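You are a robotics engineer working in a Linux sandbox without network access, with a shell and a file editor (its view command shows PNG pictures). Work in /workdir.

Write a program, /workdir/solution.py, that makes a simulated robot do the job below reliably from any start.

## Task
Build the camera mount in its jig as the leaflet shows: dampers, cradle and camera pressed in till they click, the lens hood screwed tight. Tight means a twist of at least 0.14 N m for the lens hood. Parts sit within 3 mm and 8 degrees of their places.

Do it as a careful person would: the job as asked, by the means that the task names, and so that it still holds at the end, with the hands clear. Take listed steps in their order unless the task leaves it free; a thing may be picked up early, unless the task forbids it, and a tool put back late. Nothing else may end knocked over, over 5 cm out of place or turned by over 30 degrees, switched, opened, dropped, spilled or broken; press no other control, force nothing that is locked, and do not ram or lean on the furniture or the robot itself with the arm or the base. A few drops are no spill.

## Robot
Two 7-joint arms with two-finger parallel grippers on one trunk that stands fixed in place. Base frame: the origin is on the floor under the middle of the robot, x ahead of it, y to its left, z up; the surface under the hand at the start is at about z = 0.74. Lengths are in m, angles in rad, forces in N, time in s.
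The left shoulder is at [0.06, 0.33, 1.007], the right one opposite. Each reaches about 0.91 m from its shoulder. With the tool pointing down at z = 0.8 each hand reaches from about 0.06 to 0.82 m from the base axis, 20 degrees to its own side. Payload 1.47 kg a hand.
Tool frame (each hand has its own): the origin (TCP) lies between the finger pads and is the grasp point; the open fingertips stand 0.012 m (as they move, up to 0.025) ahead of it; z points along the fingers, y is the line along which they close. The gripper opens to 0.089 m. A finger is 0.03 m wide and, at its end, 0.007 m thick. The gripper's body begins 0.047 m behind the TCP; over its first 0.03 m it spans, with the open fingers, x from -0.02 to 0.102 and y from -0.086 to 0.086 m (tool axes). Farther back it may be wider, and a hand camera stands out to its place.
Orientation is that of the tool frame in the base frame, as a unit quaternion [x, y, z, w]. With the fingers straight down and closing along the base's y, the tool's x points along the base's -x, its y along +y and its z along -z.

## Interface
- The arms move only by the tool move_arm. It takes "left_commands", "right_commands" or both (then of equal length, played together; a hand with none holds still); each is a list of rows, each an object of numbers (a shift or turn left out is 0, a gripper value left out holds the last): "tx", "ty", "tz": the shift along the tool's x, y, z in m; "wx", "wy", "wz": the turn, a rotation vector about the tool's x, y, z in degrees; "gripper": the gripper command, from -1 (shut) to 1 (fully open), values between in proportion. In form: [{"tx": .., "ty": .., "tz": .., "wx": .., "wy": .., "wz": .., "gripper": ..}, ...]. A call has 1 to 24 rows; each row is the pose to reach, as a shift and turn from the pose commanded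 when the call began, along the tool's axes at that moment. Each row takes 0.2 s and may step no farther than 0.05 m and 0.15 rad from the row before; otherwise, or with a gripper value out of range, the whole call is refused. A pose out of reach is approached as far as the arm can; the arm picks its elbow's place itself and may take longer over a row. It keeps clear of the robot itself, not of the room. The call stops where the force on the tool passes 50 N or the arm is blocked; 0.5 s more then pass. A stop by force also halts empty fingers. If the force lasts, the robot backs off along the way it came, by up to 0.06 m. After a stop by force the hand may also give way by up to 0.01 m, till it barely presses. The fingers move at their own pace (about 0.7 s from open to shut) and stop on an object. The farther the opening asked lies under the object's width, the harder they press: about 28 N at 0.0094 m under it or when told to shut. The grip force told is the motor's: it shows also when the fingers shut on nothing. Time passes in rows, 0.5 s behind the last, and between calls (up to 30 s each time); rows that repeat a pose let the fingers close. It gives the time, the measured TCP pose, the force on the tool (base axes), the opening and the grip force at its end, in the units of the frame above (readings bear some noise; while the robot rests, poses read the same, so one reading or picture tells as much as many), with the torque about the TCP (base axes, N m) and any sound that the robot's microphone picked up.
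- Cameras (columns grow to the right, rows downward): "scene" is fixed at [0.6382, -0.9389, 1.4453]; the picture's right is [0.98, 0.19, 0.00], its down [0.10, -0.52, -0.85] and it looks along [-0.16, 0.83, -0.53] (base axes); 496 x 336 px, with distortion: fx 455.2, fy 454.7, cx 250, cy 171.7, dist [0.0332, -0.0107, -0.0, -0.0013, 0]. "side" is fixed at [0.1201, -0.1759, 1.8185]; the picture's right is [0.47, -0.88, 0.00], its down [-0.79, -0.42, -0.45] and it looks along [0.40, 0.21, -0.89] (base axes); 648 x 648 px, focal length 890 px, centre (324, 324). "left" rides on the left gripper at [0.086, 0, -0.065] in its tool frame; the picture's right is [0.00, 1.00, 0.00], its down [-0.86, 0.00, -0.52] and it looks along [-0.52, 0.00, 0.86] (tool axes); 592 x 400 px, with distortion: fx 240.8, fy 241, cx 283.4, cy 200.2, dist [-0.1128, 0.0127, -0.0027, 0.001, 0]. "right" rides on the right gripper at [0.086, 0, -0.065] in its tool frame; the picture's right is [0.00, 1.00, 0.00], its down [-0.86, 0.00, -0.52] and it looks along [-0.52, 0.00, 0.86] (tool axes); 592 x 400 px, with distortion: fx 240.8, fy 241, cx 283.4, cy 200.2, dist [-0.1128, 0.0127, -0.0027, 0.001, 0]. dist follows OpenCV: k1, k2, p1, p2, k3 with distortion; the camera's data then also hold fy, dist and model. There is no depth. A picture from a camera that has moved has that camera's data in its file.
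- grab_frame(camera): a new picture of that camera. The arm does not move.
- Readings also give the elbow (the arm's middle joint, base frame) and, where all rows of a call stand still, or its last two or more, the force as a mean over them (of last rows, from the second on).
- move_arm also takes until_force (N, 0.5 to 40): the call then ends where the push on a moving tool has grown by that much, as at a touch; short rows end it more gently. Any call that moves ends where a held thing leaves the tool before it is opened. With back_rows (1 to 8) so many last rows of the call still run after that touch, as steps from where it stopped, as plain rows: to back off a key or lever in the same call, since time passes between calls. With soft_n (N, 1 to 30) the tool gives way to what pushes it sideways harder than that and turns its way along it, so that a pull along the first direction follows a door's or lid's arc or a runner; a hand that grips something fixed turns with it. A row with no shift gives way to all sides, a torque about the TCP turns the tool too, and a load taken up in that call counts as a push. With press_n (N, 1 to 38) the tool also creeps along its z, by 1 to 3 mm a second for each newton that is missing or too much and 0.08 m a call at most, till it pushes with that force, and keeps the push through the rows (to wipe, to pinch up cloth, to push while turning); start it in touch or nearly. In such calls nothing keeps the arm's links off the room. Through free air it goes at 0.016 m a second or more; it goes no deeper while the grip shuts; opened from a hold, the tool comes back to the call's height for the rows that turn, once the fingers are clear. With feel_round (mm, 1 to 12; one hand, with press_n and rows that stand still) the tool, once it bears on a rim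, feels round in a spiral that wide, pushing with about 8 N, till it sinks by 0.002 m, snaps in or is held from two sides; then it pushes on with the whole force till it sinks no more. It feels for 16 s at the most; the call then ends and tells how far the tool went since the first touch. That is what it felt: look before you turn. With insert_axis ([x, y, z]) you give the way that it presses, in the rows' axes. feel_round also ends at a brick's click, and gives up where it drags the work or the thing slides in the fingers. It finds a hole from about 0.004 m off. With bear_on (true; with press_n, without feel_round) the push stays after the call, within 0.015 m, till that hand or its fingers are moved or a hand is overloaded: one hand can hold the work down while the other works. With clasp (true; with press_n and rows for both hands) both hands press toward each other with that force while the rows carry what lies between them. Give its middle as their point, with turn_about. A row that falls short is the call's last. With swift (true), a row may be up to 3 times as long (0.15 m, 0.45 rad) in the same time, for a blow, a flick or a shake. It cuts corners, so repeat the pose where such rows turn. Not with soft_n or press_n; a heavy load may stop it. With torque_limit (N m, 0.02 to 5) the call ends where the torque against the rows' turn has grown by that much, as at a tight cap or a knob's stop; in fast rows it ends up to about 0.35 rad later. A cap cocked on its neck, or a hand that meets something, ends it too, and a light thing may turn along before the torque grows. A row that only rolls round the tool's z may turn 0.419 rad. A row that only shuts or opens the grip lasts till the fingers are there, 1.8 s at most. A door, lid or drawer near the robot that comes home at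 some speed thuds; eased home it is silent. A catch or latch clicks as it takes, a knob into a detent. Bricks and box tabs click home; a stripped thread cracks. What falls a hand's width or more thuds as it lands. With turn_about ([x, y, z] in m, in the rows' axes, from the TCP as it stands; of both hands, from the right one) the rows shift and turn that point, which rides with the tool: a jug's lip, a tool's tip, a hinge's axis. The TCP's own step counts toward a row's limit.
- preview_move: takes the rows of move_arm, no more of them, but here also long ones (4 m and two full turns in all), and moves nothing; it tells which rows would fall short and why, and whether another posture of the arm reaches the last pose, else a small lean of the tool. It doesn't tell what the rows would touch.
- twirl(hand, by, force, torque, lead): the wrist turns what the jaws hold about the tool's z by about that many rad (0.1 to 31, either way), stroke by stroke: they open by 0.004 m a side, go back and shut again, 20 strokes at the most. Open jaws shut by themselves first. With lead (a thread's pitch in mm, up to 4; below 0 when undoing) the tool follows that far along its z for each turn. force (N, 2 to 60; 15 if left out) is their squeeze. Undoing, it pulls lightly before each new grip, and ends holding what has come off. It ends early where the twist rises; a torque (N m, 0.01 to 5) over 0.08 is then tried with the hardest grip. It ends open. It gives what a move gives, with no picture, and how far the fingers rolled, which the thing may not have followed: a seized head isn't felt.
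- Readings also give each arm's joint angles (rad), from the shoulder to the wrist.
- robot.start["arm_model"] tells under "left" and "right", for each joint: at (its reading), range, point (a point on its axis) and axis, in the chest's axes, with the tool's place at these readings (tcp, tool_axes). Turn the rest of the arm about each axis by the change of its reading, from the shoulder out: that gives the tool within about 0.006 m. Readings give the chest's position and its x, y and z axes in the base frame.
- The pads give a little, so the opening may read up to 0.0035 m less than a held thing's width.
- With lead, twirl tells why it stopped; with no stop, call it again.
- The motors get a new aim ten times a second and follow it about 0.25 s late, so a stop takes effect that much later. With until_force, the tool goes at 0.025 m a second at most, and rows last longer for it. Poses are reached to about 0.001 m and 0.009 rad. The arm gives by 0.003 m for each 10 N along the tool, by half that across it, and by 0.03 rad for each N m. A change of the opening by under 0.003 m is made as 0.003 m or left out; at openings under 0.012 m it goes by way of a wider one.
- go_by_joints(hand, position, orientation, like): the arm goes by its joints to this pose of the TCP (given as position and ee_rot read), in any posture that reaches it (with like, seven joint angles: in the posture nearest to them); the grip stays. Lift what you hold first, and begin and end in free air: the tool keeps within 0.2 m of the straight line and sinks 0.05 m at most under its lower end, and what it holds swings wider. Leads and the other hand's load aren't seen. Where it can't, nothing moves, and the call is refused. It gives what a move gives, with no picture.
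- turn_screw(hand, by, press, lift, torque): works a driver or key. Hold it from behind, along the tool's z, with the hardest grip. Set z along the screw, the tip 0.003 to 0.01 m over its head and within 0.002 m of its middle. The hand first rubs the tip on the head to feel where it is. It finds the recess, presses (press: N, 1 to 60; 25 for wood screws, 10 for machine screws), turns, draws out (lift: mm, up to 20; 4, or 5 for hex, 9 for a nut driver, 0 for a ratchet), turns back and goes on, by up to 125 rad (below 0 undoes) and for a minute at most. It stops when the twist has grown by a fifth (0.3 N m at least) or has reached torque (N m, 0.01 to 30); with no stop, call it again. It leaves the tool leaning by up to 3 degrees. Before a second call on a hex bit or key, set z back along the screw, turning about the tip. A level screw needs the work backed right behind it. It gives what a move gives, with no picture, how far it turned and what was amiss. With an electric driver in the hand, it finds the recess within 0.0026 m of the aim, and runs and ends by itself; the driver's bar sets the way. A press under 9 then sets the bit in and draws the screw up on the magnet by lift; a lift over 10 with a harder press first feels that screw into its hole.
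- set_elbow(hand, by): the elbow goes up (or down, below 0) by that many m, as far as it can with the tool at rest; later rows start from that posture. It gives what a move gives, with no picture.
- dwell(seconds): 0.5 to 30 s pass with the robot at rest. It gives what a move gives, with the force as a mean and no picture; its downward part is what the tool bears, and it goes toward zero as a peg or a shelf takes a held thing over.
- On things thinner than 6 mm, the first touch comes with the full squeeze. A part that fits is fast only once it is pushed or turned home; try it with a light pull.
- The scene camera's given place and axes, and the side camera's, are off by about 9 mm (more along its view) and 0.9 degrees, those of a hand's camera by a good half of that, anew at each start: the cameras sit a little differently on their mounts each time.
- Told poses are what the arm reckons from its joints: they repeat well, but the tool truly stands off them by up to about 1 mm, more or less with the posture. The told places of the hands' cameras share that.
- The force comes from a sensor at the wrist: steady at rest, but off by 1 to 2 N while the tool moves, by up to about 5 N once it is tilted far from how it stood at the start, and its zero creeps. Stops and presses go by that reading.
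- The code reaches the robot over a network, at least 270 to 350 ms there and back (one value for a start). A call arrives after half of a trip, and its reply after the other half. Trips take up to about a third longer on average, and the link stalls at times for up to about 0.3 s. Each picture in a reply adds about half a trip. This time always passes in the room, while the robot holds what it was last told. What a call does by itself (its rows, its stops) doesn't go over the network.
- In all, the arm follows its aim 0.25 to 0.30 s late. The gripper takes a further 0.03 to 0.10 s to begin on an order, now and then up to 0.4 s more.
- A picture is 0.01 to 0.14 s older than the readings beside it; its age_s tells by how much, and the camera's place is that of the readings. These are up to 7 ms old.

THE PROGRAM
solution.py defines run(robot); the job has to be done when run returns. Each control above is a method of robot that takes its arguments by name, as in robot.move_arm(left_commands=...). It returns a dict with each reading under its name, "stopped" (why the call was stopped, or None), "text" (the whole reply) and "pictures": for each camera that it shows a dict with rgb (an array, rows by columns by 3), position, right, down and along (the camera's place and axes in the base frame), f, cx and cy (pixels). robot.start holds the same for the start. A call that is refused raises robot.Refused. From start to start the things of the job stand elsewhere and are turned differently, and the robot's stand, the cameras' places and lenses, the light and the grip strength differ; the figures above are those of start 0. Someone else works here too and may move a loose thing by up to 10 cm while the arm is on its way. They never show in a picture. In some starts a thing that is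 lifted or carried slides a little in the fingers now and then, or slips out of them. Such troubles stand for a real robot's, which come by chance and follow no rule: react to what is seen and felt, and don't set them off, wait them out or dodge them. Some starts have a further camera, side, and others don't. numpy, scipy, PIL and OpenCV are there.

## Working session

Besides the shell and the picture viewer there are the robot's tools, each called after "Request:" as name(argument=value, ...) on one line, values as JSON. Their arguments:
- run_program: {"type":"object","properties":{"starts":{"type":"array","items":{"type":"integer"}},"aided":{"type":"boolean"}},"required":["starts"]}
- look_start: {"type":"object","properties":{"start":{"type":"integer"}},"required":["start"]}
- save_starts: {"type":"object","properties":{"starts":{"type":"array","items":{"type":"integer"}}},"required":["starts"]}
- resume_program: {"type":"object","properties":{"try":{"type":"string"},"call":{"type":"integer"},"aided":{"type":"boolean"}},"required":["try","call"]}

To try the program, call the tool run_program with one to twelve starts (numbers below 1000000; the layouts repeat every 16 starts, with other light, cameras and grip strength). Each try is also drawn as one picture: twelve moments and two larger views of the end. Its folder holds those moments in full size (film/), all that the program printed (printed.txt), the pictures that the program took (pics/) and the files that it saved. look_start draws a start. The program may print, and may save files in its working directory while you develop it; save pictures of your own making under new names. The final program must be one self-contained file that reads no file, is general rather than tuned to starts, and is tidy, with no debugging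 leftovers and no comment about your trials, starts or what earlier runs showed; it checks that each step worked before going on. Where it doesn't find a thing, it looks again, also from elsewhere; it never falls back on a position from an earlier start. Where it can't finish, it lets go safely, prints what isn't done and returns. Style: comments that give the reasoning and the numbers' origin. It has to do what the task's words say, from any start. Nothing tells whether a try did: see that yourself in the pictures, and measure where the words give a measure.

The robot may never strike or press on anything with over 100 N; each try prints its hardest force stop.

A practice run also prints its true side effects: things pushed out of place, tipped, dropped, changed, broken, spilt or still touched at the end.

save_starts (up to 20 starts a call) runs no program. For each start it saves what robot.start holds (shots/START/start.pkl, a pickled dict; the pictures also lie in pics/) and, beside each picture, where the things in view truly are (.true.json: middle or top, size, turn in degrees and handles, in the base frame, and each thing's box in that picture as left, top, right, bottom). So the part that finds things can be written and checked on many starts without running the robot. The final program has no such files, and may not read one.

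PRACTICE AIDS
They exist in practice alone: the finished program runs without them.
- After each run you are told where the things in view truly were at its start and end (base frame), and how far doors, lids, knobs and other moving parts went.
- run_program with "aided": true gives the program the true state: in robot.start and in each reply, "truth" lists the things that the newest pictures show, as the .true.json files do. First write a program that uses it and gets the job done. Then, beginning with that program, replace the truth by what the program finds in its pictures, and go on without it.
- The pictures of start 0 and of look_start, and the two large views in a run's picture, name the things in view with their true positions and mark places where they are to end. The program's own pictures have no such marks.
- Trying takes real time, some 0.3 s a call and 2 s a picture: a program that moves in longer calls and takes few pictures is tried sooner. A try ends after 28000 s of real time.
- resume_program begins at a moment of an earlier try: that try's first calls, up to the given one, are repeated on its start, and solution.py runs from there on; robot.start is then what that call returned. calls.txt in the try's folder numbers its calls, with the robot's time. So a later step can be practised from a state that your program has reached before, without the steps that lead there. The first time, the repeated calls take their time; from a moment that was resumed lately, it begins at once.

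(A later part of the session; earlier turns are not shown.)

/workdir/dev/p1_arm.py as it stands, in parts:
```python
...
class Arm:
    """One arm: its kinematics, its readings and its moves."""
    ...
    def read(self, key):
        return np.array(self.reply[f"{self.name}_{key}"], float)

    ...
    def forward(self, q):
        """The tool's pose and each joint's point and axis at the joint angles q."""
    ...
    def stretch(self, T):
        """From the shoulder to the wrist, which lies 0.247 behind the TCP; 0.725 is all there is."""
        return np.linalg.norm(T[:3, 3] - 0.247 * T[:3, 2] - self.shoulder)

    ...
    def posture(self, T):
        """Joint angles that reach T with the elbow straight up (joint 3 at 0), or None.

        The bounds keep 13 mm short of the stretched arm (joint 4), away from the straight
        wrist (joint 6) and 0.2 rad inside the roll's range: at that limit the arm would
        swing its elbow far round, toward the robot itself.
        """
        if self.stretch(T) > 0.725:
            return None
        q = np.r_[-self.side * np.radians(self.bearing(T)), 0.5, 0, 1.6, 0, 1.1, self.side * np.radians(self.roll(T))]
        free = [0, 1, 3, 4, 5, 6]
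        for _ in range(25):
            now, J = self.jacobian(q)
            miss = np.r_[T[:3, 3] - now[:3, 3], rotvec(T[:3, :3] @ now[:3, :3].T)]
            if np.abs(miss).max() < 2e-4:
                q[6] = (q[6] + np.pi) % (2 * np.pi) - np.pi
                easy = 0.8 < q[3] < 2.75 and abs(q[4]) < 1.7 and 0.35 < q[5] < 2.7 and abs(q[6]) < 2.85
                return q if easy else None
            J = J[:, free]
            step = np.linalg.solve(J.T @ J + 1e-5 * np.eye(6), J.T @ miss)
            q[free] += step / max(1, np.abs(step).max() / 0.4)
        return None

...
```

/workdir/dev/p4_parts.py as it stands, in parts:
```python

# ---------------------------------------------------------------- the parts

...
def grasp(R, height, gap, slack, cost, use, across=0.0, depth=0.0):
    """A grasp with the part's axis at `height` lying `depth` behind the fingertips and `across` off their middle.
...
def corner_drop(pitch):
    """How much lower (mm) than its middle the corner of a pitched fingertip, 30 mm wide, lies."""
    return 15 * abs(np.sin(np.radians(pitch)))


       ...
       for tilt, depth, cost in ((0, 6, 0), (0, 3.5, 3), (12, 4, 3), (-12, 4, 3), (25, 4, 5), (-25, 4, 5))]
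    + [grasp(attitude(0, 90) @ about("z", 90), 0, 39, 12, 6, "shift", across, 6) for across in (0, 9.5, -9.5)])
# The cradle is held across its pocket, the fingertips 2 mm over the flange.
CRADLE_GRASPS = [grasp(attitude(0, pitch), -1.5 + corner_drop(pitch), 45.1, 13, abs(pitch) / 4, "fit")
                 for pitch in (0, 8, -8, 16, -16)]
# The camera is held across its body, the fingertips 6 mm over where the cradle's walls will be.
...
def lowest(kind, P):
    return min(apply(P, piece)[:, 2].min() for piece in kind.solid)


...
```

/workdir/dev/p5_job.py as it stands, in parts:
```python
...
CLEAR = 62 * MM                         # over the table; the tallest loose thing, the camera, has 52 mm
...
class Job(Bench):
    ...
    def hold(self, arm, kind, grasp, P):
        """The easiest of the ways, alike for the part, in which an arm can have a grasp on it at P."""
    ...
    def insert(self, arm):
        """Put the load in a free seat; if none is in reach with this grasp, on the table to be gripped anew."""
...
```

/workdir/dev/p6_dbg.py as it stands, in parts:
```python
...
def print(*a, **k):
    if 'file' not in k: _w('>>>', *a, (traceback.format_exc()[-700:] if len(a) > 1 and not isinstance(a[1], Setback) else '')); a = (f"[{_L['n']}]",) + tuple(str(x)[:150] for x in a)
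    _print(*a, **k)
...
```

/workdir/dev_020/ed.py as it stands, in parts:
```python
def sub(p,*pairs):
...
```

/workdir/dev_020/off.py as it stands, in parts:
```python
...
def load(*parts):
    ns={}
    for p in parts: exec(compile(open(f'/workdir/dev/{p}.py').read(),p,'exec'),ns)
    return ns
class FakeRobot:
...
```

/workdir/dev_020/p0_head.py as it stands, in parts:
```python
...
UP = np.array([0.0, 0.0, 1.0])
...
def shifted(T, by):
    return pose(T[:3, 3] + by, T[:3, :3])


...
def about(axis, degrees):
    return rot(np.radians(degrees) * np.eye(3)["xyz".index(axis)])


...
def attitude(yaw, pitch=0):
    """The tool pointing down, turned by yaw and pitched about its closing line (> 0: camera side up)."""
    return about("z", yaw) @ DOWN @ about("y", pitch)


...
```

```bash
cd /workdir; sed -n 300,670p dev/p5_job.py
```

```text
            self.fitted = [part for part in self.fitted if part[1] is not seat]
            self.leads[kind].insert(0, apply(self.plate, seat[:3, 3]))
            self.screwed, self.tight = 0, False
        self.update_table()
        if doubted:
            raise Setback(f"the {doubted[0][0].name} is not in its seat")


# ---------------------------------------------------------------- the job

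class Job(Bench):
    """Choosing grasps, and handling the parts."""

    # -- planning

    def hold(self, arm, kind, grasp, P):
        """The easiest of the ways, alike for the part, in which an arm can have a grasp on it at P."""
        hand, options = hand_skin(round(grasp.opening / MM)), []
        for turn in kind.turns:
            T = P @ turn @ grasp.tool
            if angle(T[:3, 2], -UP) < 48 and arm.stretch(T) < 0.725:
                room = min(self.table.room(apply(shifted(T, rise * way_out(T)), hand)) for rise in (0, 0.02))
                if room:
                    cost = grasp.cost + arm.strain(T) + 20 / room + 12 * abs(T[2, 1])
                    options.append(Hold(arm, kind, grasp, P @ turn, cost))
        return next((hold for hold in sorted(options, key=lambda hold: hold.cost)
                     if all(arm.posture(shifted(hold.tool, rise * UP)) is not None for rise in (0, CLEAR))), None)

    def hold_at_seat(self, arm, kind, grasp):
        holds = []
        for seat in self.open_seats(kind):
            hold = self.hold(arm, kind, grasp, self.plate @ seat)
            if hold:
                hold.seat = seat
                holds.append(hold)
        return cheapest(holds)

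    def plan(self, kind, P, endings):
        """The best pick of a part at P from which it can be fitted, by that hand or after a hand-over."""
        picks = []
        for arm, grasp in itertools.product(self.arms.values(), kind.grasps):
            ending = endings.get((arm, grasp))
            if grasp.use == "pass":
                ending = endings[self.arms[OTHER[arm.name]], kind.grasps[0]]
            pick = (ending or grasp.use == "pass") and self.hold(arm, kind, grasp, P)
            if pick:
                pick.cost += ending.cost if ending else 30      # the taker has to stand it on the table first
                picks.append(pick)
        return cheapest(picks)

    def resting_place(self, arm, kind, grasp, endings=None):
        """A hold that sets the part down in the open; with `endings`, so that it can be fitted from there."""
        size = max(np.linalg.norm(piece, axis=1).max() for piece in kind.solid)
        spots = sorted(self.table.free_spots(size + 0.025), key=lambda spot: flat_distance(spot, np.array([0.5, 0])))
        for spot in spots[self.setbacks % 4 * 10:][:60:3]:      # in easy reach of both hands; others after a setback
            holds = [self.hold(arm, kind, grasp, on_table(kind, spot, R, self.table.level))
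                     for R in kind.rests[::1 if kind is DAMPERS else 2]]
            for hold in sorted(filter(None, holds), key=lambda hold: hold.cost)[:3]:
                if endings is None or self.plan(kind, hold.place, endings):
                    return hold
        return None

    # -- handling

    def sight(self, arm, kind, P, spread):
        """Correct a resting part's pose by one picture."""
        P, share = fit(kind.layers, [arm.look()], P, (spread, spread, 0.01, 0.01, 0.01, spread), reach=3 + 2 * spread)
        if share < 0.7 * kind.sure:
            raise Setback(f"the {kind.name} is not where it was")
        return P

    def close_in(self, hold):
        """Bring the open fingers round a part, with a look from above and one from there."""
        arm, kind, grasp = hold.arm, hold.kind, hold.grasp
        top = max(self.table.level + CLEAR, max(piece[:, 2].max() for piece in moved(hold.place, kind.solid)) + 0.012)
        out = way_out(hold.tool) * (top - apply(hold.tool, hand_skin(round(grasp.opening / MM)))[:, 2].min())
        self.travel(self.use(arm), shifted(hold.tool, out + UP * 0.005))
        arm.grip(grasp.opening)
        hold.place = self.sight(arm, kind, hold.place, 3)
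        arm.settle(shifted(hold.tool, out))
        if arm.feel(-out, 2.5 * MM):
            raise Setback(f"the fingers met something on the way to the {kind.name}")
        hold.place = self.sight(arm, kind, hold.place, 1)
        arm.settle(hold.tool)

    def seize(self, arm, kind, grasp):
        arm.grip(0)
        if abs(arm.gap - grasp.gap) > 2.5 * MM:
            raise Setback(f"the fingers missed the {kind.name}")
        arm.load = Hold(arm, kind, grasp, inv(grasp.tool))

    def pick(self, hold):
        self.close_in(hold)
        self.seize(hold.arm, hold.kind, hold.grasp)
        self.leads[hold.kind] = [lead for lead in self.leads[hold.kind] if flat_distance(lead, hold.place[:3, 3]) > 0.012]

    def let_go(self, arm):
        opening, arm.load = arm.load.grasp.opening, None
        arm.grip(opening)

    def see_load(self, arm):
        """Measure the part in the fingers, where it may have slid; returns the picture."""
        load, view = arm.load, arm.look()
        if abs(arm.gap - load.grasp.gap) > 3 * MM:
            raise Setback(f"the {load.kind.name} has slipped")
        # Over the dark assembly the camera's body is told by its lightness.  Little of a held part
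        # shows, so each guess of how far it slid down and swung between the pads is tried by itself.
        layers = [("light" if name == "pale" else name, *rest) for name, *rest in load.kind.layers]
        P, share = None, 0
        for swung, slid in itertools.product((0, 6, -6, 14, -14), (0, 3, 6, 10)):
            guess = shifted(view.tool @ pose(rotation=about("y", swung)) @ load.place, -way_out(view.tool) * slid * MM)
            spread = (0.4, 0.3, 0.8, 0.1, 0.7, 0.1) if P is None else (0.8, 0.3, 2, 0.1, 3, 0.1)
            tried = fit(layers, [view], guess, spread, view.tool[:3, :3], 4)
            if P is None or tried[1] > share + 0.1:
                P, share = tried
            if share > 0.9 * load.kind.sure:
                break
        if share < 0.6 * load.kind.sure:
            raise Setback(f"the {load.kind.name} is not seen in the fingers")
        load.place = inv(view.tool) @ P
        view.fingers += moved(P, load.kind.solid)
        return view

    def set_down(self, hold):
        if hold is None:
            raise Setback("there is no free place on the table")
        arm = hold.arm
        self.travel(arm, shifted(hold.place @ inv(arm.load.place), UP * CLEAR))
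        arm.line(shifted(hold.place @ inv(arm.load.place), UP * 0.025))
        arm.feel(-UP * 0.03, 1.4 * MM)
        self.let_go(arm)
        self.leads[hold.kind].insert(0, hold.place[:3, 3])
        self.table.enter(moved(hold.place, hold.kind.solid))

    def shift(self, kind, P, endings=None):
        """Take a part to a resting place; tells whether a hand could get at it."""
        picks = [self.hold(arm, kind, grasp, P) for arm in self.arms.values() for grasp in kind.grasps]
        for pick in sorted(filter(None, picks), key=lambda pick: pick.cost)[:4]:
            place = self.resting_place(pick.arm, kind, pick.grasp, endings)
            if place:
                self.pick(pick)
                self.set_down(place)
                return True
        self.table.enter(moved(P, kind.solid))
        return False

    def make_room(self, spot):
        """Take away the nearest loose part that is within a hand's reach (90 mm) of a spot."""
        distance, kind, i = min(((flat_distance(lead, spot), kind, i) for kind in KINDS
                                 for i, lead in enumerate(self.leads[kind]) if flat_distance(lead, spot) > 0.015),
                                key=lambda entry: entry[0], default=(1, None, None))
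        if distance < 0.09:
            self.leads[kind].insert(0, self.leads[kind].pop(i))
            self.shift(kind, self.find(kind))

    def hand_over(self, giver):
        """Pass a damper, held by its ball, to the other hand, which takes it by the stem.

        The hands lean 45 degrees toward each other; the taker has its camera below, out of the giver's way.
        """
        taker, grasp = self.arms[OTHER[giver.name]], DAMPERS.grasps[0]
        hand = hand_skin(round(grasp.opening / MM))
        for x, height, heading in itertools.product((0.46, 0.5, 0.42), (0.11, 0.14), (0, 15, -15, 30, -30)):
            taking = pose((x, 0, self.table.level + height), attitude(-taker.side * 90 + heading, -45))
            D = taking @ inv(grasp.tool)
            giving = max((D @ turn @ inv(giver.load.place) for turn in DAMPERS.turns),
                         key=lambda T: T[:3, 2] @ taking[:3, 0])
            stations = [taking @ pose((0, y, z)) for y, z in ((0, -0.14), (-0.04, -0.05), (0.04, -0.05), (0, 0))]
            if all(arm.posture(T) is not None and self.table.room(apply(T, hand)) >= 9
                   for arm, T in [(giver, giving), (giver, giving @ pose((0, 0, -0.1)))] + [(taker, T) for T in stations]):
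                break
        else:
            raise Setback("the hands have no place to meet")
        self.travel(giver, giving)
        taker.grip(grasp.opening)
        self.travel(taker, stations[0])
        try:
            D = giver.tool @ inv(giving) @ D
            views = []
            for T in stations[1:3]:
                taker.line(T, 0.02)
                views.append(taker.look())
                views[-1].fingers += moved(giver.tool, fingers(giver.gap)[:2])
            D, share = fit(DAMPERS.layers, views, D, (3, 3, 3, 6, 6, 0.01), D[:3, :3], reach=10)
            if share < 0.6 * DAMPERS.sure:
                raise Setback("the damper is not seen in the fingers")
            taker.line(D @ grasp.tool @ pose((0, 0, -0.02)), 0.02)
            if taker.feel(taker.tool[:3, 2] * 0.02):
                raise Setback("the hands touched")
            taker.settle(D @ grasp.tool)
            self.seize(taker, DAMPERS, grasp)
        except Setback:
            taker.grip(grasp.opening)
            taker.line(taker.tool @ pose((0, 0, -0.14)), 0.02)
            self.park(taker)
            raise
        self.let_go(giver)
        giver.line(giver.tool @ pose((0, 0, -0.1)), 0.02)
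        self.park(giver)
        return taker

    def press(self, arm, unloaded, goal_height, limit):
        """Push the load down till it clicks or the force reaches the limit, then take the push off.

        Returns how far over its goal it stood.  In its lead-in a part stops 1 to 3 mm short;
        if it bears 7 N more than 5 mm short, it is on the rim.  The arm gives like a spring
        (1.3 N/mm) and slides outward as it does, so each step leans 0.3 toward the shoulder,
        and it yields 0.25 mm to each newton felt from the side.
        """
        start, sent = arm.tool[:3, 3], np.zeros(3)
        inward = unit((arm.shoulder - start) * [1, 1, 0])
        for _ in range(25):
            push, short = arm.force - unloaded, (arm.tool @ arm.load.place)[2, 3] - goal_height
            if arm.clicked or push[2] > (min(limit, 7) if short > 5 * MM else limit):
                break
            step = (0.3 * inward * (push[2] > 1) - UP) * 3 * MM + 0.25 * MM * push * [1, 1, 0]
            sent += step
            arm.unhindered(arm.nudge(step))
        arm.nudge(0.95 * (arm.tool[:3, 3] - start - sent), 4 * MM)
        return short

    def insert(self, arm):
        """Put the load in a free seat; if none is in reach with this grasp, on the table to be gripped anew."""
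        load, kind = arm.load, arm.load.kind
        hold = self.hold_at_seat(arm, kind, load.grasp)
        if hold is None:
            return self.set_down(self.resting_place(arm, kind, load.grasp))
        seat, height = inv(self.plate) @ hold.place, hold.place[2, 3]

        def over_rim(by):
            return shifted(self.plate @ seat @ inv(load.place), UP * (kind.lead_in + by))

        self.travel(arm, over_rim(0.03))
        arm.clicked = False
        for _ in range(3):
            self.see_load(arm)
            arm.line(over_rim(0.005), 0.012)
            drift = self.drift(self.see_load(arm))
            arm.settle(shifted(over_rim(0.005), drift))
            unloaded = arm.force
            arm.feel(-UP * (kind.lead_in + 0.007), 1.3 * MM)
            if self.press(arm, unloaded, height, kind.push) > 5 * MM and not arm.clicked:
                arm.rows([np.eye(4)] * 3, press_n=10, feel_round=3.5, insert_axis=(arm.tool[:3, :3].T @ -UP).tolist())
                self.press(arm, unloaded, height, kind.push)
            if arm.clicked or kind is HOODS:
                break
            arm.line(shifted(arm.tool, UP * 0.03), 0.012)
        else:
            raise Setback(f"the {kind.name} did not click")
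        self.let_go(arm)
        self.fitted.append((kind, hold.seat))
        self.update_table()
        self.inspect(arm)

    def mount(self, kind):
        """Fit one part; one that can't be fitted from where it lies is first set down in the open."""
        P = self.find(kind)
        endings = {(arm, grasp): self.hold_at_seat(arm, kind, grasp)
                   for arm in self.arms.values() for grasp in kind.grasps if grasp.use == "fit"}
        pick = self.plan(kind, P, endings)
        if pick:
            fitter = self.arms[OTHER[pick.arm.name]] if pick.grasp.use == "pass" else pick.arm
            if fitter is not self.measured_by:
                self.inspect(fitter)
            self.pick(pick)
            self.insert(self.hand_over(pick.arm) if pick.grasp.use == "pass" else pick.arm)
        elif not self.shift(kind, P, endings):
            self.make_room(P[:3, 3])
            raise Setback(f"no hand can get at the {kind.name}")

    def screw(self):
        """Screw the hood down its thread (0.8 mm a turn, 3 turns) and measure the twist that it then holds.

        The strokes keep to the middle of the wrist's range, since at its ends the elbow would swing round.
        """
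        seat = HOODS.seats[0]
        hold = cheapest(self.hold(arm, HOODS, HOODS.grasps[0], self.plate @ seat) for arm in self.arms.values())
        if hold is None:
            raise Setback("no hand can stand upright over the hood")
        arm = hold.arm
        if arm is not self.measured_by:
            self.inspect(arm)
        self.close_in(hold)
        for _ in range(12):
            arm.line(pose(np.r_[self.plate[:2, 3], arm.tool[2, 3]], attitude(180 + arm.bearing(self.plate) + 75)))
            stopped = arm.call("twirl", hand=arm.name, by=np.radians(150), force=15, torque=0.18, lead=0.8)
            arm.unhindered(stopped, "twist")
            self.screwed += arm.reply["fingers rolled"]
            if stopped:
                break
        if self.screwed < 4 * np.pi:
            arm.call("twirl", hand=arm.name, by=-self.screwed - np.pi, force=40, lead=-0.8)
            arm.grip(hold.grasp.opening)
            self.screwed = 0
            raise Setback("the lens hood seized early, cocked on its thread")
        self.seize(arm, HOODS, hold.grasp)
        unloaded = arm.read("torque")[2]
        for _ in range(25):
            arm.unhindered(arm.rows([pose(rotation=about("z", 0.6))] * 3))      # up to 0.15 N m more each time
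            twist = abs(arm.read("torque")[2] - unloaded)
            if twist > 0.185:                           # the 0.14 asked for, and twice the sensor's noise
                break
        self.let_go(arm)
        if twist <= 0.185:
            raise Setback("the lens hood is not tight")
        self.tight = True
        if arm.popped:
            self.inspect(arm)

    def recover(self):
        """After a setback: set down what is still held, open the fingers, and see where a lost part fell."""
        for arm in self.arms.values():
            if not arm.parked:
                arm.call("dwell", seconds=0.5)          # for fresh readings
                if arm.load and arm.gap < 3 * MM:
                    arm.load, self.leads = None, None
                if arm.load:
                    self.set_down(self.resting_place(arm, arm.load.kind, arm.load.grasp))
                elif arm.read("grip_force") > 5:
                    arm.grip(arm.gap + 0.014)

    def withdraw(self, arm):
        """Get the hand clear; a part for which no free place was reached is lowered onto what is below."""
        if arm.load:
            arm.feel(-UP * 0.15)
            self.let_go(arm)
        self.park(arm)

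    def undone(self):
        return ([f"{len(self.open_seats(kind))} x {kind.name} not fitted" for kind in KINDS if self.open_seats(kind)]
                + ["the lens hood is not tight"] * (not self.tight))

    def advance(self):
        """Do the next thing that is to be done."""
        missing = [kind for kind in KINDS if self.open_seats(kind)]
        if self.jig is None:
            self.get_bearings()
        elif self.leads is None:
            self.take_stock(self.survey())
        elif missing:
            self.mount(missing[0])
        else:
            self.screw()

    def attempt(self, step, *arguments):
        """Run a step and tell whether it worked; unreadable pictures show up as errors in the arithmetic."""
        try:
            step(*arguments)
        except (Setback, self.refused, ValueError, cv2.error) as trouble:
            print("Setback:", trouble)
            self.setbacks, self.measured_by = self.setbacks + 1, None
            return False
        return True


def run(robot):
    job, well = Job(robot), True
    for step in itertools.count():
        if well and not job.undone() or step > 24 + 6 * len(job.fitted):        # a smooth job takes nine steps
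            break
        well = job.attempt(job.advance if well else job.recover)
    if not well:
        job.attempt(job.recover)
    for arm in job.arms.values():
        if not job.attempt(job.withdraw, arm):
            job.attempt(job.withdraw, arm)
    print("Not done: " + "; ".join(job.undone()) if job.undone() else "The camera mount is built.")
```

```bash
cd /workdir; cat dev/p6_dbg.py dev/plansim.py dev/ed.py dev/t13.py; cat tr.sh
```

```text
# ================================================================ DEV ONLY: logging by wrapping
import pickle, sys, time, traceback
np.set_printoptions(suppress=True, precision=1, linewidth=200)
_L = dict(views=[], truth=[], job=None, f=open("trace.txt", "w"), n=0, t=0)
def _w(*a): print(f"[{_L['n']:4d} {_L['t']:6.1f}]", *a, file=_L['f'], flush=True)
_TN = {"damper": "rubber damper", "cradle": "camera cradle", "camera": "mapping camera", "lens hood": "lens hood", "plate": "hanger plate"}
def _err(name, P):
    T = [t for t in _L['truth'] or [] if t['name'] == _TN[name]]
    s = f"{name} at {np.round(P[:3,3]*1e3,1)} tilt {angle(P[:3,2],UP):.1f}"
    if not T: return s
    t = min(T, key=lambda t: np.linalg.norm(np.array(t['centre']) - P[:3, 3]))
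    e = (P[:3, 3] - t['centre'] - (UP * .002 if name == 'plate' else 0)) * 1e3
    y = wrap(np.degrees(np.arctan2(P[1, 0], P[0, 0])) - t['yaw'], 180)
    return s + f" ERR {e} truetilt {t['tilt']}" + (f" yaw {y:.1f}" if name in ('cradle', 'camera', 'plate') else '')
def _wrap(cls, name, after=None, before=None):
    old = getattr(cls, name)
    def new(self, *a, **k):
        if before: before(self, *a, **k)
        r = old(self, *a, **k)
        if after: after(self, r, *a, **k)
        return r
    setattr(cls, name, new)
def _called(self, r, control, **k):
    _L['n'] += 1; _L['t'] = self.reply['time_s']
    who = '<'.join(f.name for f in traceback.extract_stack()[-3::-1] if f.name not in ('new', 'rows', 'run', '<module>', '_run', 'advance', 'attempt', '_run_code', '_run_module_as_main'))[:46]
    ex = {k: v for k, v in self.reply.items() if k in ('heard', 'fingers rolled', 'strokes') or 'short' in k}
    _w(f"   . {self.name[0]} {who} p{np.round(self.tool[:3,3]*1e3,1)} F{self.force} Tz{self.read('torque')[2]} g{self.gap*1e3:.1f} q3 {self.joints[2]:.2f} q7 {self.joints[6]:.2f}", ex or '', ('STOP ' + r[:110]) if r else '')
_wrap(Arm, 'call', _called)
def _look(self):
    r = self.robot.grab_frame(camera=self.name); _L['n'] += 1
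    pic = r["pictures"][self.name]; _L['truth'] = r.get('truth')
    tag = '<'.join(f.name for f in traceback.extract_stack()[-2::-1] if f.name not in ('new', 'run', '<module>', '_run', 'advance', 'attempt', '_run_code', '_run_module_as_main'))[:60]
    tool = camera_pose(pic) @ inv(self.told_mount); p = dict(pic); p['rgb'] = cv2.imencode('.png', pic['rgb'])[1]
    _L['views'].append(dict(tag=tag, cam=self.name, pic=p, tool=tool, gap=self.gap, truth=_L['truth'], mount=self.mount, plate=_L['job'].plate,
                            load=self.load and (self.load.kind.name, self.load.place)))
    _w(f"   view {len(_L['views'])-1} {tag}")
    return View(pic, self, tool)
Arm.look = _look
_fit = fit
def fit(layers, views, T, *a, **k):
    P, share = _fit(layers, views, T, *a, **k)
    who = traceback.extract_stack()[-2].name
    if who != 'best_fit':
        name = next((kd.name for kd in KINDS if kd.layers[0][1] is layers[0][1]), 'plate')
        _w(f"  fit {who} share {share:.2f} moved {(P[:3,3]-T[:3,3])*1e3} turn {np.degrees(rotvec(P[:3,:3]@T[:3,:3].T))}", _err(name, P) if who != 'get_bearings' else P[:3, 3] * 1e3)
    return P, share
def _h(h): return h and f"{h.arm.name} {h.kind.name} grasp {h.kind.grasps.index(h.grasp)} {h.grasp.use} cost {h.cost:.1f} roll {h.arm.roll(h.tool):.0f} lean {angle(h.tool[:3,2],-UP):.0f}"
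_wrap(Bench, 'find', lambda s, P, kind: _w('FOUND', _err(kind.name, P)))
_wrap(Bench, 'take_stock', lambda s, r, v: _w('STOCK level', round(s.table.level * 1e3, 1), {k.name: [np.round(p * 1e3).tolist() for p in l] for k, l in s.leads.items()}))
_wrap(Job, 'pick', before=lambda s, h: _w('PICK', _h(h)))
_wrap(Job, 'set_down', before=lambda s, h: _w('SETDOWN', _h(h), h.place[:3, 3] * 1e3))
_wrap(Job, 'hand_over', before=lambda s, a: _w('HANDOVER'))
_wrap(Job, 'insert', before=lambda s, a: _w('INSERT'))
_wrap(Job, 'screw', before=lambda s: _w('SCREW'))
def _depth(s, arm):
    P = arm.tool @ arm.load.place
    return min(((P[:3, 3] - (s.plate @ seat)[:3, 3]) * 1e3 for seat in arm.load.kind.seats), key=np.linalg.norm)
_wrap(Job, 'press', lambda s, r, arm, *u: _w('PRESSED', arm.load.kind.name, arm.clicked, round(r*1e3,1), _depth(s, arm)), lambda s, arm, *u: _w('CONTACT', arm.load.kind.name, _depth(s, arm)))
_print = print
def print(*a, **k):
    if 'file' not in k: _w('>>>', *a, (traceback.format_exc()[-700:] if len(a) > 1 and not isinstance(a[1], Setback) else '')); a = (f"[{_L['n']}]",) + tuple(str(x)[:150] for x in a)
    _print(*a, **k)
_wrap(Bench, '__init__', lambda s, r, robot: _L.update(job=s))
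_run = run
def run(robot):
    t = time.process_time()
    try: _run(robot)
    except Exception: print(traceback.format_exc()[-900:].replace('\n', ' | ')[-150:]); _w(traceback.format_exc())
    finally:
        j = _L['job']
        pickle.dump(dict(log=_L['views'], things=[], plate=j.plate, leaflet=j.leaflet, level=j.table.level, loose=j.table.loose.astype(np.uint8)), open('log.pkl', 'wb'))
        print(f"sim {_L['t']:.0f} s, cpu {time.process_time()-t:.0f} s, {len(_L['views'])} views")
# kinematic-only test of the planner on synthetic layouts
from off import *
import sys,time,types
ALL=('p0_head','p1_arm','p1b_shapes','p2_view','p3_table','p4_parts','p5_job')
ns=load(*ALL); globals().update(ns)
np.set_printoptions(suppress=True,precision=0,linewidth=200)
def _set(self,T):
    q=self.posture(T)
    if q is None:
        W['notes'].append('unreach'); q=self.joints
    self.reply=dict(self.reply); n=self.name; self.parked=False
    self.reply[n+'_position']=T[:3,3]; self.reply[n+'_ee_rot']=Rotation.from_matrix(T[:3,:3]).as_quat(); self.reply[n+'_joint angles']=q
def _grip(self,gap):
    self.reply=dict(self.reply); self.reply[self.name+'_finger_gap']=gap
Arm.line=lambda s,g,step=0:_set(s,g); Arm.by_joints=_set; Arm.settle=_set; Arm.grip=_grip; Arm.call=lambda s,*a,**k:None
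Arm.feel=lambda s,by,step=0:_set(s,shifted(s.tool,by)); Arm.look=lambda s:types.SimpleNamespace(fingers=[])
ns['fit']=lambda layers,views,T,*a,**k:(T,1.0)
W={}
def foot(pieces): return np.vstack(pieces)
def remap(job,without=None):
    h=np.zeros_like(job.table.loose)
    items=[(pcs,14) for pcs in W['fix']]+[(moved(P,k.solid),{DAMPERS:41 if P[2,2]>.5 else 27,CRADLES:27,CAMERAS:53,HOODS:19}[k]) for k,P in W['parts'] if P is not without]
    for pcs,z in sorted(items,key=lambda i:i[1]): paint(h,foot(pcs),z)
    job.table.loose=cv2.dilate(h,disc(1)); job.table.swell()
class Sim(Job):
    def get_bearings(s):
        for a in s.arms.values(): s.park(a)
        s.survey(); s.leaflet,s.plate=W['leaflet'],W['plate']; s.update_table(18)
        for a in reversed(s.arms.values()): W['ncal'].append(len(s.calibrate(a,s.plate)[1]))
        s.update_table(); s.take_stock([]); s.jig,s.measured_by=s.plate,a
    def take_stock(s,v): s.leads={k:[P[:3,3] for kk,P in W['parts'] if kk is k] for k in KINDS}; remap(s)
    def find(s,kind):
        leads=s.leads[kind]
        while leads:
            lead=leads.pop(0)
            if s.peek(lead):
                P=min((P for k,P in W['parts'] if k is kind),key=lambda P:flat_distance(P[:3,3],lead)); remap(s,P); W['cur']=P; leads.append(P[:3,3]); return P
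            W['notes'].append('nopeek '+kind.name)
        s.leads=None; raise Setback('none '+kind.name)
    def sight(s,arm,kind,P,spread): return P
    def seize(s,arm,kind,g):
        arm.grip(g.gap); arm.load=Hold(arm,kind,g,inv(g.tool)); W['parts']=[p for p in W['parts'] if p[1] is not W['cur']]
    def set_down(s,hold):
        Job.set_down(s,hold); W['parts'].append((hold.kind,hold.place)); W['notes'].append('shift '+hold.kind.name); remap(s)
    def see_load(s,arm): return None
    def drift(s,v): return np.zeros(3)
    def press(s,arm,*a): arm.clicked=True; return 0
    def remeasure(s,v): return True
    def in_seat(s,*a): return True
    def screw(s):
        hold=cheapest(s.hold(a,HOODS,HOODS.grasps[0],s.plate@HOODS.seats[0]) for a in s.arms.values())
        if hold is None: raise Setback('no screw')
        s.close_in(hold); a=hold.arm
        for t in (75,-75):
            T=pose(a.tool[:3,3],attitude(180+a.bearing(s.plate)+t)); a.line(T)
            if s.table.room(apply(shifted(T,UP*.05),skin(HAND,9*MM)))<9: W['notes'].append('twirl room')
        s.tight=True
def layout(seed):
    r=np.random.default_rng(seed); c=np.array([r.choice([.58,.63,.68],p=[.45,.4,.15]),r.choice([-.11,-.06,-.01,.04,.09])])
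    plate=pose(np.r_[c,.7655],about('z',90)); yaw=r.uniform(-10,10); R=about('z',yaw)
    leaflet=pose(np.r_[c+[r.uniform(.29,.312),r.uniform(0,.1)],.74]-R@[.0945,0,0],R)
    fix=[moved(pose(np.r_[c+d,.74],about('z',90)),[slab(a,b,0,14)]) for d,a,b in(((-.015,.205),82,82),((-.03,-.19),70,68))]
    occ=np.zeros(GRID.shape[:2],np.float32)
    for pcs in fix+[moved(plate,JIG),moved(leaflet,LEAFLET)]: paint(occ,foot(pcs),1)
    parts=[]
    for k,lo,hi in [(CRADLES,(-.19,-.36),(.11,.07)),(CAMERAS,(.05,-.33),(.215,.09)),(HOODS,(-.175,-.16),(.145,.34))]+[(DAMPERS,(-.22,-.15),(.17,.37))]*4:
        dist=ndimage.distance_transform_edt(occ==0)*CELL
        while 1:
            R=about('z',r.uniform(0,360))@(about('y',90) if k is DAMPERS and r.random()<.07 else np.eye(3))
            P=on_table(k,c+r.uniform(lo,hi),R,.74); m=paint(np.zeros_like(occ),foot(moved(P,k.solid)),1)>0
            if dist[m].min()>GAP and abs(P[1,3])<.42: break
        occ[m]=1; parts.append((k,P))
    W.update(plate=plate,leaflet=leaflet,fix=fix,parts=parts,notes=[],ncal=[],cur=None)
GAP=float(sys.argv[3])*MM if len(sys.argv)>3 else .014
def one(seed,verbose=False):
    layout(seed); r=FakeRobot(seed%16); r.Refused=KeyError; msgs=[]; jobs=[]
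    ns['print']=lambda *a:msgs.append(' '.join(map(str,a)).replace('Setback: ','')); ns['Job']=lambda r:jobs.append(Sim(r)) or jobs[-1]
    t=time.time(); run(r); ok=msgs[-1].startswith('The camera')
    if not ok or len(msgs)>1 or set(W['notes'])-{'shift damper'} or min(W['ncal'])<4:
        from collections import Counter
        print(seed,'OK ' if ok else 'BAD',W['plate'][:2,3]*1e3,W['ncal'],dict(Counter(msgs[:-1]+W['notes'])),[] if ok else [(k.name,P[:3,3]*1e3) for k,P in W['parts']][:2],f'{time.time()-t:.0f}s',flush=True)
    return jobs[0]
if __name__=='__main__':
    for seed in range(int(sys.argv[1]),int(sys.argv[2])): one(seed)
def sub(p,*pairs):
    p='/workdir/dev/'+p+'.py'; s=open(p).read()
    for a,b in pairs:
        if isinstance(a,tuple):
            i=s.index(a[0]); j=s.index(a[1],i) if a[1] else len(s); s=s[:i]+b+s[j:]
        else:
            assert a in s,(p,a); s=s.replace(a,b)
    open(p,'w').write(s)
import sys; seeds=list(map(int,sys.argv[1:])); sys.argv=sys.argv[:1]
from plansim import *
ims=[]
for seed in seeds:
    old=Sim.attempt
    def att(s,step,*a):
        if s.setbacks>=3: s.undone=lambda:[]
        return Job.attempt(s,step,*a)
    Sim.attempt=att; j=one(seed); remap(j)
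    print(seed,[(k.name,P[:3,3]*1e3,round(angle(P[:3,2],UP)),round(np.degrees(np.arctan2(P[1,2],P[0,2]) if P[2,2]<.5 else np.arctan2(P[1,0],P[0,0])))) for k,P in W['parts']])
    w=j.table.heights[::-1,::-1]; im=cv2.applyColorMap(np.clip(w*4.5,0,255).astype(np.uint8),cv2.COLORMAP_JET)[...,::-1].copy(); im[w==0]=255; ims.append(im[60:])
save(tile(ims,2))
#!/bin/bash
# tr.sh RUN FROM TO [all]
awk -v a=$2 -v b=$3 '{n=substr($0,2,4)+0} n>=a&&n<=b' runs/$1/trace.txt | { if [ "$4" = all ]; then cat; else grep -v '   \. '; fi; } | sed 's/<mount//; s/<insert//; s/look_from<//; s/STOP stopped in row/STOP/; s/^\[ *\([0-9]*\) *[0-9.]*\]/\1/; s/  */ /g; s/\[ /[/g' | cut -c1-${W:-175}
```

```bash
cd /workdir/dev; cat off.py | head -50; cat > /tmp/q.py <<'E'
import sys; sys.path.insert(0,'/workdir/dev')
from off import *
ns=load('p0_head','p1_arm','p1b_shapes','p2_view'); globals().update(ns)
a=Arm(FakeRobot(0),'left')
print(a.robot.start['arm_model']['left']['range'])
for q4 in np.arange(0.1,1.1,0.05):
    T=a.forward(np.array([0,1,0,q4,0,1.5,0]))[0]; print(round(q4,2), round(a.stretch(T),4))
E
python3 /tmp/q.py; cat /workdir/runs/024*/printed.txt | head -40
```

```text
# offline helpers: load the parts of the solution as one namespace
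import pickle,glob,numpy as np
def load(*parts):
    ns={}
    for p in parts: exec(compile(open(f'/workdir/dev/{p}.py').read(),p,'exec'),ns)
    return ns
class FakeRobot:
    def __init__(s,n=0): s.start=pickle.load(open(f'/workdir/shots/{n}/start.pkl','rb'))
import cv2
_a=np.radians(31.13); NOM=np.array([[0,-np.cos(_a),-np.sin(_a),0.0862],[1,0,0,0],[0,-np.sin(_a),np.cos(_a),-0.0651],[0,0,0,1]])
class FakeArm:
    def __init__(s,name): s.name=name; s.mount=NOM.copy(); s.table_colour=None
def logs(pat='/workdir/runs/01[123]_start*/log.pkl'):
    return sorted(glob.glob(pat),key=lambda f:int(f.split('start')[1].split('/')[0]))
def read(f,View):
    d=pickle.load(open(f,'rb')); arms={h:FakeArm(h) for h in('left','right')}; V=[]
    for e in d['log']:
        a=arms[e['cam']]; a.tool=e['tool']; a.gap=e['gap']; p=dict(e['pic']); p['rgb']=cv2.imdecode(p['rgb'],1)
        v=View(p,a,a.tool); v.tag=e['tag']; v.truth=e['truth']; v.raw=p['rgb']; V.append(v)
    return d['things'],arms,V
def save(img,path='/tmp/a.png'): cv2.imwrite(path,np.clip(img,0,255).astype(np.uint8)[...,::-1] if img.ndim==3 else np.clip(img,0,255).astype(np.uint8))
def tile(ims,cols):
    h=max(i.shape[0] for i in ims);w=max(i.shape[1] for i in ims);rows=(len(ims)+cols-1)//cols
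    M=np.zeros((rows*h,cols*w,3),np.uint8)
    for k,i in enumerate(ims):
        i=np.clip(i,0,255).astype(np.uint8)
        if i.ndim==2:i=np.dstack([i]*3)
        M[k//cols*h:k//cols*h+i.shape[0],k%cols*w:k%cols*w+i.shape[1]]=i
    return M
class Plot:
    def __init__(s,xl,yl,title='',n=560,grid=(.2,.2)):
        s.xl,s.yl,s.n=xl,yl,n; s.im=np.full((n,n,3),255,np.uint8)
        for x in np.arange(np.ceil(xl[0]/grid[0])*grid[0],xl[1],grid[0]):
            u=int(s.uv(x,0)[0]); s.im[:,u.__index__()%n]=225; cv2.putText(s.im,f'{x:.2g}' if abs(x)>1e-9 else '0',(u,n-3),0,.3,(0,0,0))
        for y in np.arange(np.ceil(yl[0]/grid[1])*grid[1],yl[1],grid[1]):
            v=int(s.uv(0,y)[1]); s.im[v%n]=225; cv2.putText(s.im,f'{y:.2g}' if abs(y)>1e-9 else '0',(0,v),0,.3,(0,0,0))
        cv2.putText(s.im,title,(40,14),0,.45,(0,0,0))
    def uv(s,x,y): return (np.asarray(x)-s.xl[0])/(s.xl[1]-s.xl[0])*s.n,(s.yl[1]-np.asarray(y))/(s.yl[1]-s.yl[0])*s.n
    def pts(s,x,y,c):
        u,v=s.uv(x,y); ok=(u>=0)&(u<s.n)&(v>=0)&(v<s.n); c=np.asarray(c)
        s.im[v[ok].astype(int),u[ok].astype(int)]=c[ok] if c.ndim==2 else c
def overlay(v,layers,T,scale=5,half=45,centre=None,col=(255,255,0)):
    u=np.round(v.project(T[:3,3] if centre is None else centre))
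    im=cv2.resize(cv2.getRectSubPix(v.raw,(2*half+1,2*half+1),tuple(map(float,u))),None,fx=scale,fy=scale,interpolation=cv2.INTER_CUBIC)
    ap=lambda p:p@T[:3,:3].T+T[:3,3]
    for name,pieces,hiding in layers:
        P,px,n=v.outline([ap(p) for p in pieces],[ap(p) for p in hiding])
        for q in (px-u+half+0.5)*scale-0.5: cv2.circle(im,tuple(np.round(q).astype(int).tolist()),1,col,-1)
    return im
[[-3.05433, 3.05433], [-2.02458, 2.05949], [-3.05433, 3.05433], [-0.05236, 3.15905], [-3.05433, 3.05433], [-1.65806, 3.10669], [-3.05433, 3.05433]]
0.1 0.7178
0.15 0.7199
0.2 0.7217
0.25 0.723
0.3 0.7238
0.35 0.7243
0.4 0.7242
0.45 0.7238
0.5 0.7229
0.55 0.7216
0.6 0.7198
0.65 0.7176
0.7 0.715
0.75 0.7119
0.8 0.7084
0.85 0.7045
0.9 0.7001
0.95 0.6954
1.0 0.6902
1.05 0.6846
[4] r 0.68 stretch 0.6905 miss [-0.4 -0.2 -0.4] lean 0.3 q [-0.32, 0.85, 0.2, 1.05, -0.16, 1.25, 0.07] 12.7
[5] r 0.69 stretch 0.7004 miss [ 0.4 -0.   0.2] lean 0.3 q [-0.3, 0.91, 0.19, 0.94, -0.16, 1.3, 0.06] 14.6
[6] r 0.695 stretch 0.7053 miss [-0.4  0.5  0.1] lean 0.3 q [-0.3, 0.95, 0.19, 0.88, -0.16, 1.32, 0.06] 16.4
[7] r 0.7 stretch 0.7102 miss [-0.  -0.1  0.2] lean 0.4 q [-0.29, 1.0, 0.19, 0.78, -0.16, 1.38, 0.05] 18.2
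[8] r 0.703 stretch 0.7132 miss [ 1.1 -0.3  0.6] lean 0.3 q [-0.28, 1.02, 0.18, 0.76, -0.16, 1.38, 0.05] 20.1
[9] r 0.706 stretch 0.7161 miss [-0.3  0.3 -0.7] lean 0.3 q [-0.28, 1.04, 0.18, 0.72, -0.16, 1.39, 0.05] 21.9
[10] r 0.709 stretch 0.7191 miss [-0.9 -0.2  0.2] lean 0.5 q [-0.27, 1.1, 0.18, 0.59, -0.16, 1.46, 0.04] 23.8
[11] r 0.712 stretch 0.7221 miss [ 0.6 -0.1 -0.1] lean 0.3 q [-0.26, 1.15, 0.18, 0.51, -0.16, 1.49, 0.03] 25.6
[14] twirl at 0.7081
[15] the jaws are shut, and hold nothing 0.0 [-0.  -1.   0.4] [-0.38, 0.99, 0.38, 0.84, -0.32, 1.36, -1.2]
[17] the jaws are shut, and hold nothing 0.0 [-0.4  0.  -0.8] [-0.38, 0.99, 0.38, 0.84, -0.32, 1.35, -1.19]
[20] elbow -0.1 None [-1.42, 0.91, 1.51, 1.98, -0.97, 1.29, 0.65] [ 0.8 -0.5  0.9] 45.9
[21] elbow 0.2 None [-0.87, 0.26, 0.7, 2.04, -0.22, 0.91, 0.16] [-0.3  0.8 -0.6] 47.7
[21] sim 48 s, cpu 0 s, 0 views
```

```bash
cd /workdir/dev; cp -r ../dev ../dev_025; python3 - <<'E'
from ed import sub
sub('p1_arm',
('''"""From the shoulder to the wrist, which lies 0.247 behind the TCP; 0.725 is all there is."""''',
 '''"""From the shoulder to the wrist, which lies 0.247 behind the TCP; the straight arm has 0.724."""'''),
("The bounds keep 13 mm short of","The bounds keep 7 mm short of"),
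("if self.stretch(T) > 0.725:","if self.stretch(T) > 0.72:"),
("easy = 0.8 < q[3]","easy = 0.65 < q[3]"))
sub('p4_parts',
("arm.stretch(T) < 0.725","arm.stretch(T) < 0.72") if False else ("# ---------------------------------------------------------------- the parts","# ---------------------------------------------------------------- the parts"))
sub('p5_job',
("arm.stretch(T) < 0.725","arm.stretch(T) < 0.72"),
('''        return next((hold for hold in sorted(options, key=lambda hold: hold.cost)
                     if all(arm.posture(shifted(hold.tool, rise * UP)) is not None for rise in (0, CLEAR))), None)''',
'''        lift = np.clip(self.table.level + CLEAR - lowest(kind, P), kind.lead_in + 0.03, CLEAR)
        return next((hold for hold in sorted(options, key=lambda hold: hold.cost)
                     if all(arm.posture(shifted(hold.tool, rise * UP)) is not None for rise in (0, lift))), None)'''))
sub('p4_parts',
('''    + [grasp(attitude(0, 90) @ about("z", 90), 0, 39, 12, 6, "shift", across, 6) for across in (0, 9.5, -9.5)])''',
'''    + [grasp(attitude(0, 90) @ about("z", 90), 0, 39, 12, cost, "shift", across, depth)
       for across in (0, 9.5, -9.5) for depth, cost in ((6, 6), (3.5, 9))])'''),
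('''# The cradle is held across its pocket, the fingertips 2 mm over the flange.
CRADLE_GRASPS = [grasp(attitude(0, pitch), -1.5 + corner_drop(pitch), 45.1, 13, abs(pitch) / 4, "fit")
                 for pitch in (0, 8, -8, 16, -16)]''',
'''# The cradle is held across its pocket, the fingertips 2 mm over the flange.  Held along it, the
# fingers would be in the way of the dampers' stems, so that is only good for moving it.
CRADLE_GRASPS = [grasp(attitude(yaw, pitch), -1.5 + corner_drop(pitch), gap, 13, abs(pitch) / 4 + yaw / 30,
                       "shift" if yaw or abs(pitch) > 16 else "fit")
                 for yaw, gap in ((0, 45.1), (90, 63.1)) for pitch in (0, 8, -8, 16, -16, 25, -25)]'''))
s=open('plansim.py').read().replace("r.choice([.58,.63,.68],p=[.45,.4,.15])","r.choice([.53,.58,.63,.68],p=[.1,.4,.35,.15])"); open('plansim.py','w').write(s)
E
python3 - <<'E'
import json,glob
import numpy as np
P={}
for f in glob.glob('/workdir/shots/*/pics/*true.json'):
    d=json.load(open(f)); n=int(f.split('/')[3])
    L=d if isinstance(d,list) else d.get('things',d)
    for t in L:
        if 'plate' in t['name']: P[n]=t.get('centre') or t.get('middle')
for n in sorted(P): print(n,n%16,P[n])
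E
```

```text
0 0 [0.58, 0.09, 0.764]
1 1 [0.58, 0.09, 0.764]
2 2 [0.63, 0.04, 0.764]
3 3 [0.58, -0.11, 0.764]
4 4 [0.63, 0.09, 0.764]
5 5 [0.63, -0.06, 0.764]
6 6 [0.58, -0.01, 0.764]
7 7 [0.68, 0.04, 0.764]
8 8 [0.63, -0.11, 0.764]
9 9 [0.58, 0.04, 0.764]
10 10 [0.58, -0.01, 0.764]
11 11 [0.58, -0.06, 0.764]
12 12 [0.58, -0.06, 0.764]
13 13 [0.63, 0.04, 0.764]
14 14 [0.58, 0.04, 0.764]
15 15 [0.63, 0.04, 0.764]
16 0 [0.58, 0.09, 0.764]
18 2 [0.63, 0.04, 0.764]
23 7 [0.68, 0.04, 0.764]
26 10 [0.58, -0.01, 0.764]
27 11 [0.58, -0.06, 0.764]
28 12 [0.58, -0.06, 0.764]
30 14 [0.58, 0.04, 0.764]
43 11 [0.58, -0.06, 0.764]
44 12 [0.58, -0.06, 0.764]
46 14 [0.58, 0.04, 0.764]
100 4 [0.63, 0.09, 0.764]
1001 9 [0.58, 0.04, 0.764]
5002 10 [0.58, -0.01, 0.764]
31415 7 [0.68, 0.04, 0.764]
77777 1 [0.58, 0.09, 0.764]
```

```bash
cd /workdir; grep -c lift_elbow runs/02[13]_start*/trace.txt | tr '\n' ' '; echo; grep -B1 lift_elbow runs/021_start203/trace.txt | sed 's/F\[.*g[0-9.]* / /; s/  */ /g' | cut -c1-130 | head -70
```

```text
runs/021_start0/trace.txt:5 runs/021_start14/trace.txt:5 runs/021_start2/trace.txt:1 runs/021_start201/trace.txt:0 runs/021_start203/trace.txt:20 runs/021_start205/trace.txt:0 runs/021_start206/trace.txt:6 runs/021_start208/trace.txt:0 runs/021_start213/trace.txt:5 runs/021_start27/trace.txt:7 runs/021_start4/trace.txt:4 runs/021_start9/trace.txt:9 runs/023_start225/trace.txt:2 runs/023_start227/trace.txt:6 runs/023_start230/trace.txt:2 runs/023_start231/trace.txt:11 runs/023_start232/trace.txt:3 runs/023_start234/trace.txt:5 runs/023_start236/trace.txt:13 runs/023_start239/trace.txt:0 runs/023_start243/trace.txt:10 runs/023_start250/trace.txt:3 runs/023_start252/trace.txt:4 runs/023_start263/trace.txt:1 
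[ 212 396.0] . r line<travel<look_from<peek<find<mount p[419.7 -95.7 890. ] q3 1.62 q7 1.83 
[ 213 397.2] . r lift_elbow<travel<look_from<peek<find<mount p[419.5 -96. 889.2] q3 1.61 q7 1.83 
--
[ 215 401.8] . r line<travel<look_from<peek<inspect<mount p[ 563.1 -142.2 869.3] q3 2.36 q7 -0.43 
[ 216 403.3] . r lift_elbow<travel<look_from<peek<inspect<mount p[ 563.2 -142. 870. ] q3 2.77 q7 -0.27 
--
[ 218 405.8] . r line<travel<look_from<peek<inspect<mount p[508.3 -35.9 869.3] q3 2.59 q7 -0.02 
[ 219 406.9] . r lift_elbow<travel<look_from<peek<inspect<mount p[508.1 -35.8 869.6] q3 2.59 q7 -0.02 
--
[ 221 411.3] . r line<travel<close_in<pick<mount p[ 394.7 -168.9 829.4] q3 2.48 q7 -1.18 
[ 222 412.4] . r lift_elbow<travel<close_in<pick<mount p[ 394.7 -168.8 829.4] q3 2.48 q7 -1.18 
--
[ 231 428.8] . r line<travel<insert<mount p[580.2 -59.3 857.4] q3 2.62 q7 -1.30 
[ 232 430.1] . r lift_elbow<travel<insert<mount p[580. -59.5 858.2] q3 2.84 q7 -1.21 
--
[ 249 458.3] . r line<travel<look_from<peek<inspect<insert<moun p[ 564. -140.8 877.2] q3 2.33 q7 -0.41 
[ 250 459.7] . r lift_elbow<travel<look_from<peek<inspect<inser p[ 564.4 -141.3 877.2] q3 2.63 q7 -0.30 
--
[ 253 463.5] . r line<travel<look_from<peek<inspect<insert<moun p[508.9 -35. 877. ] q3 2.61 q7 -0.01 
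[ 254 464.6] . r lift_elbow<travel<look_from<peek<inspect<inser p[508.9 -35. 877.4] q3 2.61 q7 -0.01 
--
[ 256 467.4] . r line<travel<look_from<peek<find<mount p[ 674.2 -106.6 879.8] q3 2.62 q7 -0.37 
[ 257 468.7] . r lift_elbow<travel<look_from<peek<find<mount p[ 673.4 -105.9 878.8] q3 2.79 q7 -0.28 
--
[ 259 471.2] . r line<travel<look_from<peek<find<mount p[622.3 2. 878.5] q3 2.64 q7 -0.13 
[ 260 472.5] . r lift_elbow<travel<look_from<peek<find<mount p[622. 1.8 879.3] q3 2.88 q7 -0.02 
--
[ 262 477.9] . r line<travel<close_in<pick<mount p[693.5 -25.6 831.4] q3 2.61 q7 0.34 
[ 263 479.4] . r lift_elbow<travel<close_in<pick<mount p[693.5 -25.7 831.7] q3 2.62 q7 0.34 
--
[ 272 496.6] . r line<travel<insert<mount p[580.9 -59.9 870.4] q3 2.65 q7 -1.28 
[ 273 498.0] . r lift_elbow<travel<insert<mount p[581.2 -60. 870.4] q3 2.88 q7 -1.19 
--
[ 291 530.3] . r line<travel<look_from<peek<inspect<insert<moun p[ 435.5 -118.4 1067.8] q3 2.83 q7 1.25 
[ 292 531.4] . r lift_elbow<travel<look_from<peek<inspect<inser p[ 435.5 -118.2 1068. ] q3 2.83 q7 1.25 
--
[ 296 537.3] . r line<travel<look_from<peek<inspect<insert<moun p[440.2 1.9 896. ] q3 2.65 q7 1.83 
[ 297 538.5] . r lift_elbow<travel<look_from<peek<inspect<inser p[440.4 2. 895.9] q3 2.65 q7 1.83 
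--
[ 300 543.7] . r line<travel<look_from<peek<find<mount p[ 409.1 -121.2 935.1] q3 2.18 q7 0.26 
[ 301 545.3] . r lift_elbow<travel<look_from<peek<find<mount p[ 409.4 -121.4 935.5] q3 2.73 q7 -0.06 
--
[ 304 549.4] . r line<travel<look_from<peek<find<mount p[331.2 -28.8 850.2] q3 2.62 q7 0.33 
[ 305 550.5] . r lift_elbow<travel<look_from<peek<find<mount p[331.4 -29. 850.3] q3 2.62 q7 0.32 
--
[ 307 553.8] . r line<travel<close_in<pick<mount p[409. -37.5 829.7] q3 2.49 q7 -0.26 
[ 308 555.0] . r lift_elbow<travel<close_in<pick<mount p[408.3 -37.5 829.5] q3 2.49 q7 -0.25 
--
[ 317 570.8] . r line<travel<insert<mount p[530.2 -59.1 899.1] q3 2.45 q7 -0.20 
[ 318 572.2] . r lift_elbow<travel<insert<mount p[530.7 -59. 898.9] q3 2.75 q7 -0.10 
--
[ 331 592.6] . r line<travel<look_from<peek<inspect<insert<moun p[ 419.7 -116.7 911.9] q3 2.68 q7 1.75 
[ 332 593.8] . r lift_elbow<travel<look_from<peek<inspect<inser p[ 419.6 -117. 911.8] q3 2.68 q7 1.75 
--
[ 336 599.8] . r line<travel<look_from<peek<inspect<insert<moun p[440.1 1.4 912.6] q3 2.61 q7 1.80 
[ 337 601.0] . r lift_elbow<travel<look_from<peek<inspect<inser p[440.1 1.3 912.5] q3 2.61 q7 1.80 
--
[ 340 608.7] . r line<travel<park<use<look_from<peek<inspect<sc p[ 422.4 -657.9 1080.3] q3 1.79 q7 0.49 
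[ 341 610.3] . r lift_elbow<travel<park<use<look_from<peek<insp p[ 421.9 -658.7 1080. ] q3 1.40 q7 0.09 
```

```bash
cd /workdir/dev; export OMP_NUM_THREADS=1; (timeout 550 python3 plansim.py 0 55 > /tmp/ps1.txt 2>&1 &) ; timeout 550 python3 plansim.py 100 155 > /tmp/ps2.txt 2>&1; sleep 5; cat /tmp/ps1.txt /tmp/ps2.txt | cut -c1-260
```

```text
4 OK  [680.  90.] [3, 5] {} [] 10s
9 OK  [680.  90.] [3, 5] {} [] 8s
13 OK  [680.  90.] [3, 5] {} [] 9s
27 OK  [630. -60.] [5, 5] {'shift camera': 1} [] 11s
31 OK  [680. -10.] [5, 5] {'no hand can get at the damper': 1, 'shift camera': 1} [] 9s
41 OK  [680.  90.] [3, 5] {'shift damper': 1, 'shift camera': 1} [] 11s
51 BAD [680.  90.] [3, 5] {'no hand can get at the camera': 25} [('camera', array([ 894., -151.,  766.])), ('lens hood', array([807., 220., 749.]))] 14s
108 OK  [680.  90.] [3, 5] {} [] 9s
125 OK  [ 680. -110.] [5, 3] {} [] 7s
133 OK  [ 680. -110.] [5, 3] {} [] 9s
137 OK  [680. -60.] [5, 5] {'shift cradle': 1} [] 9s
```

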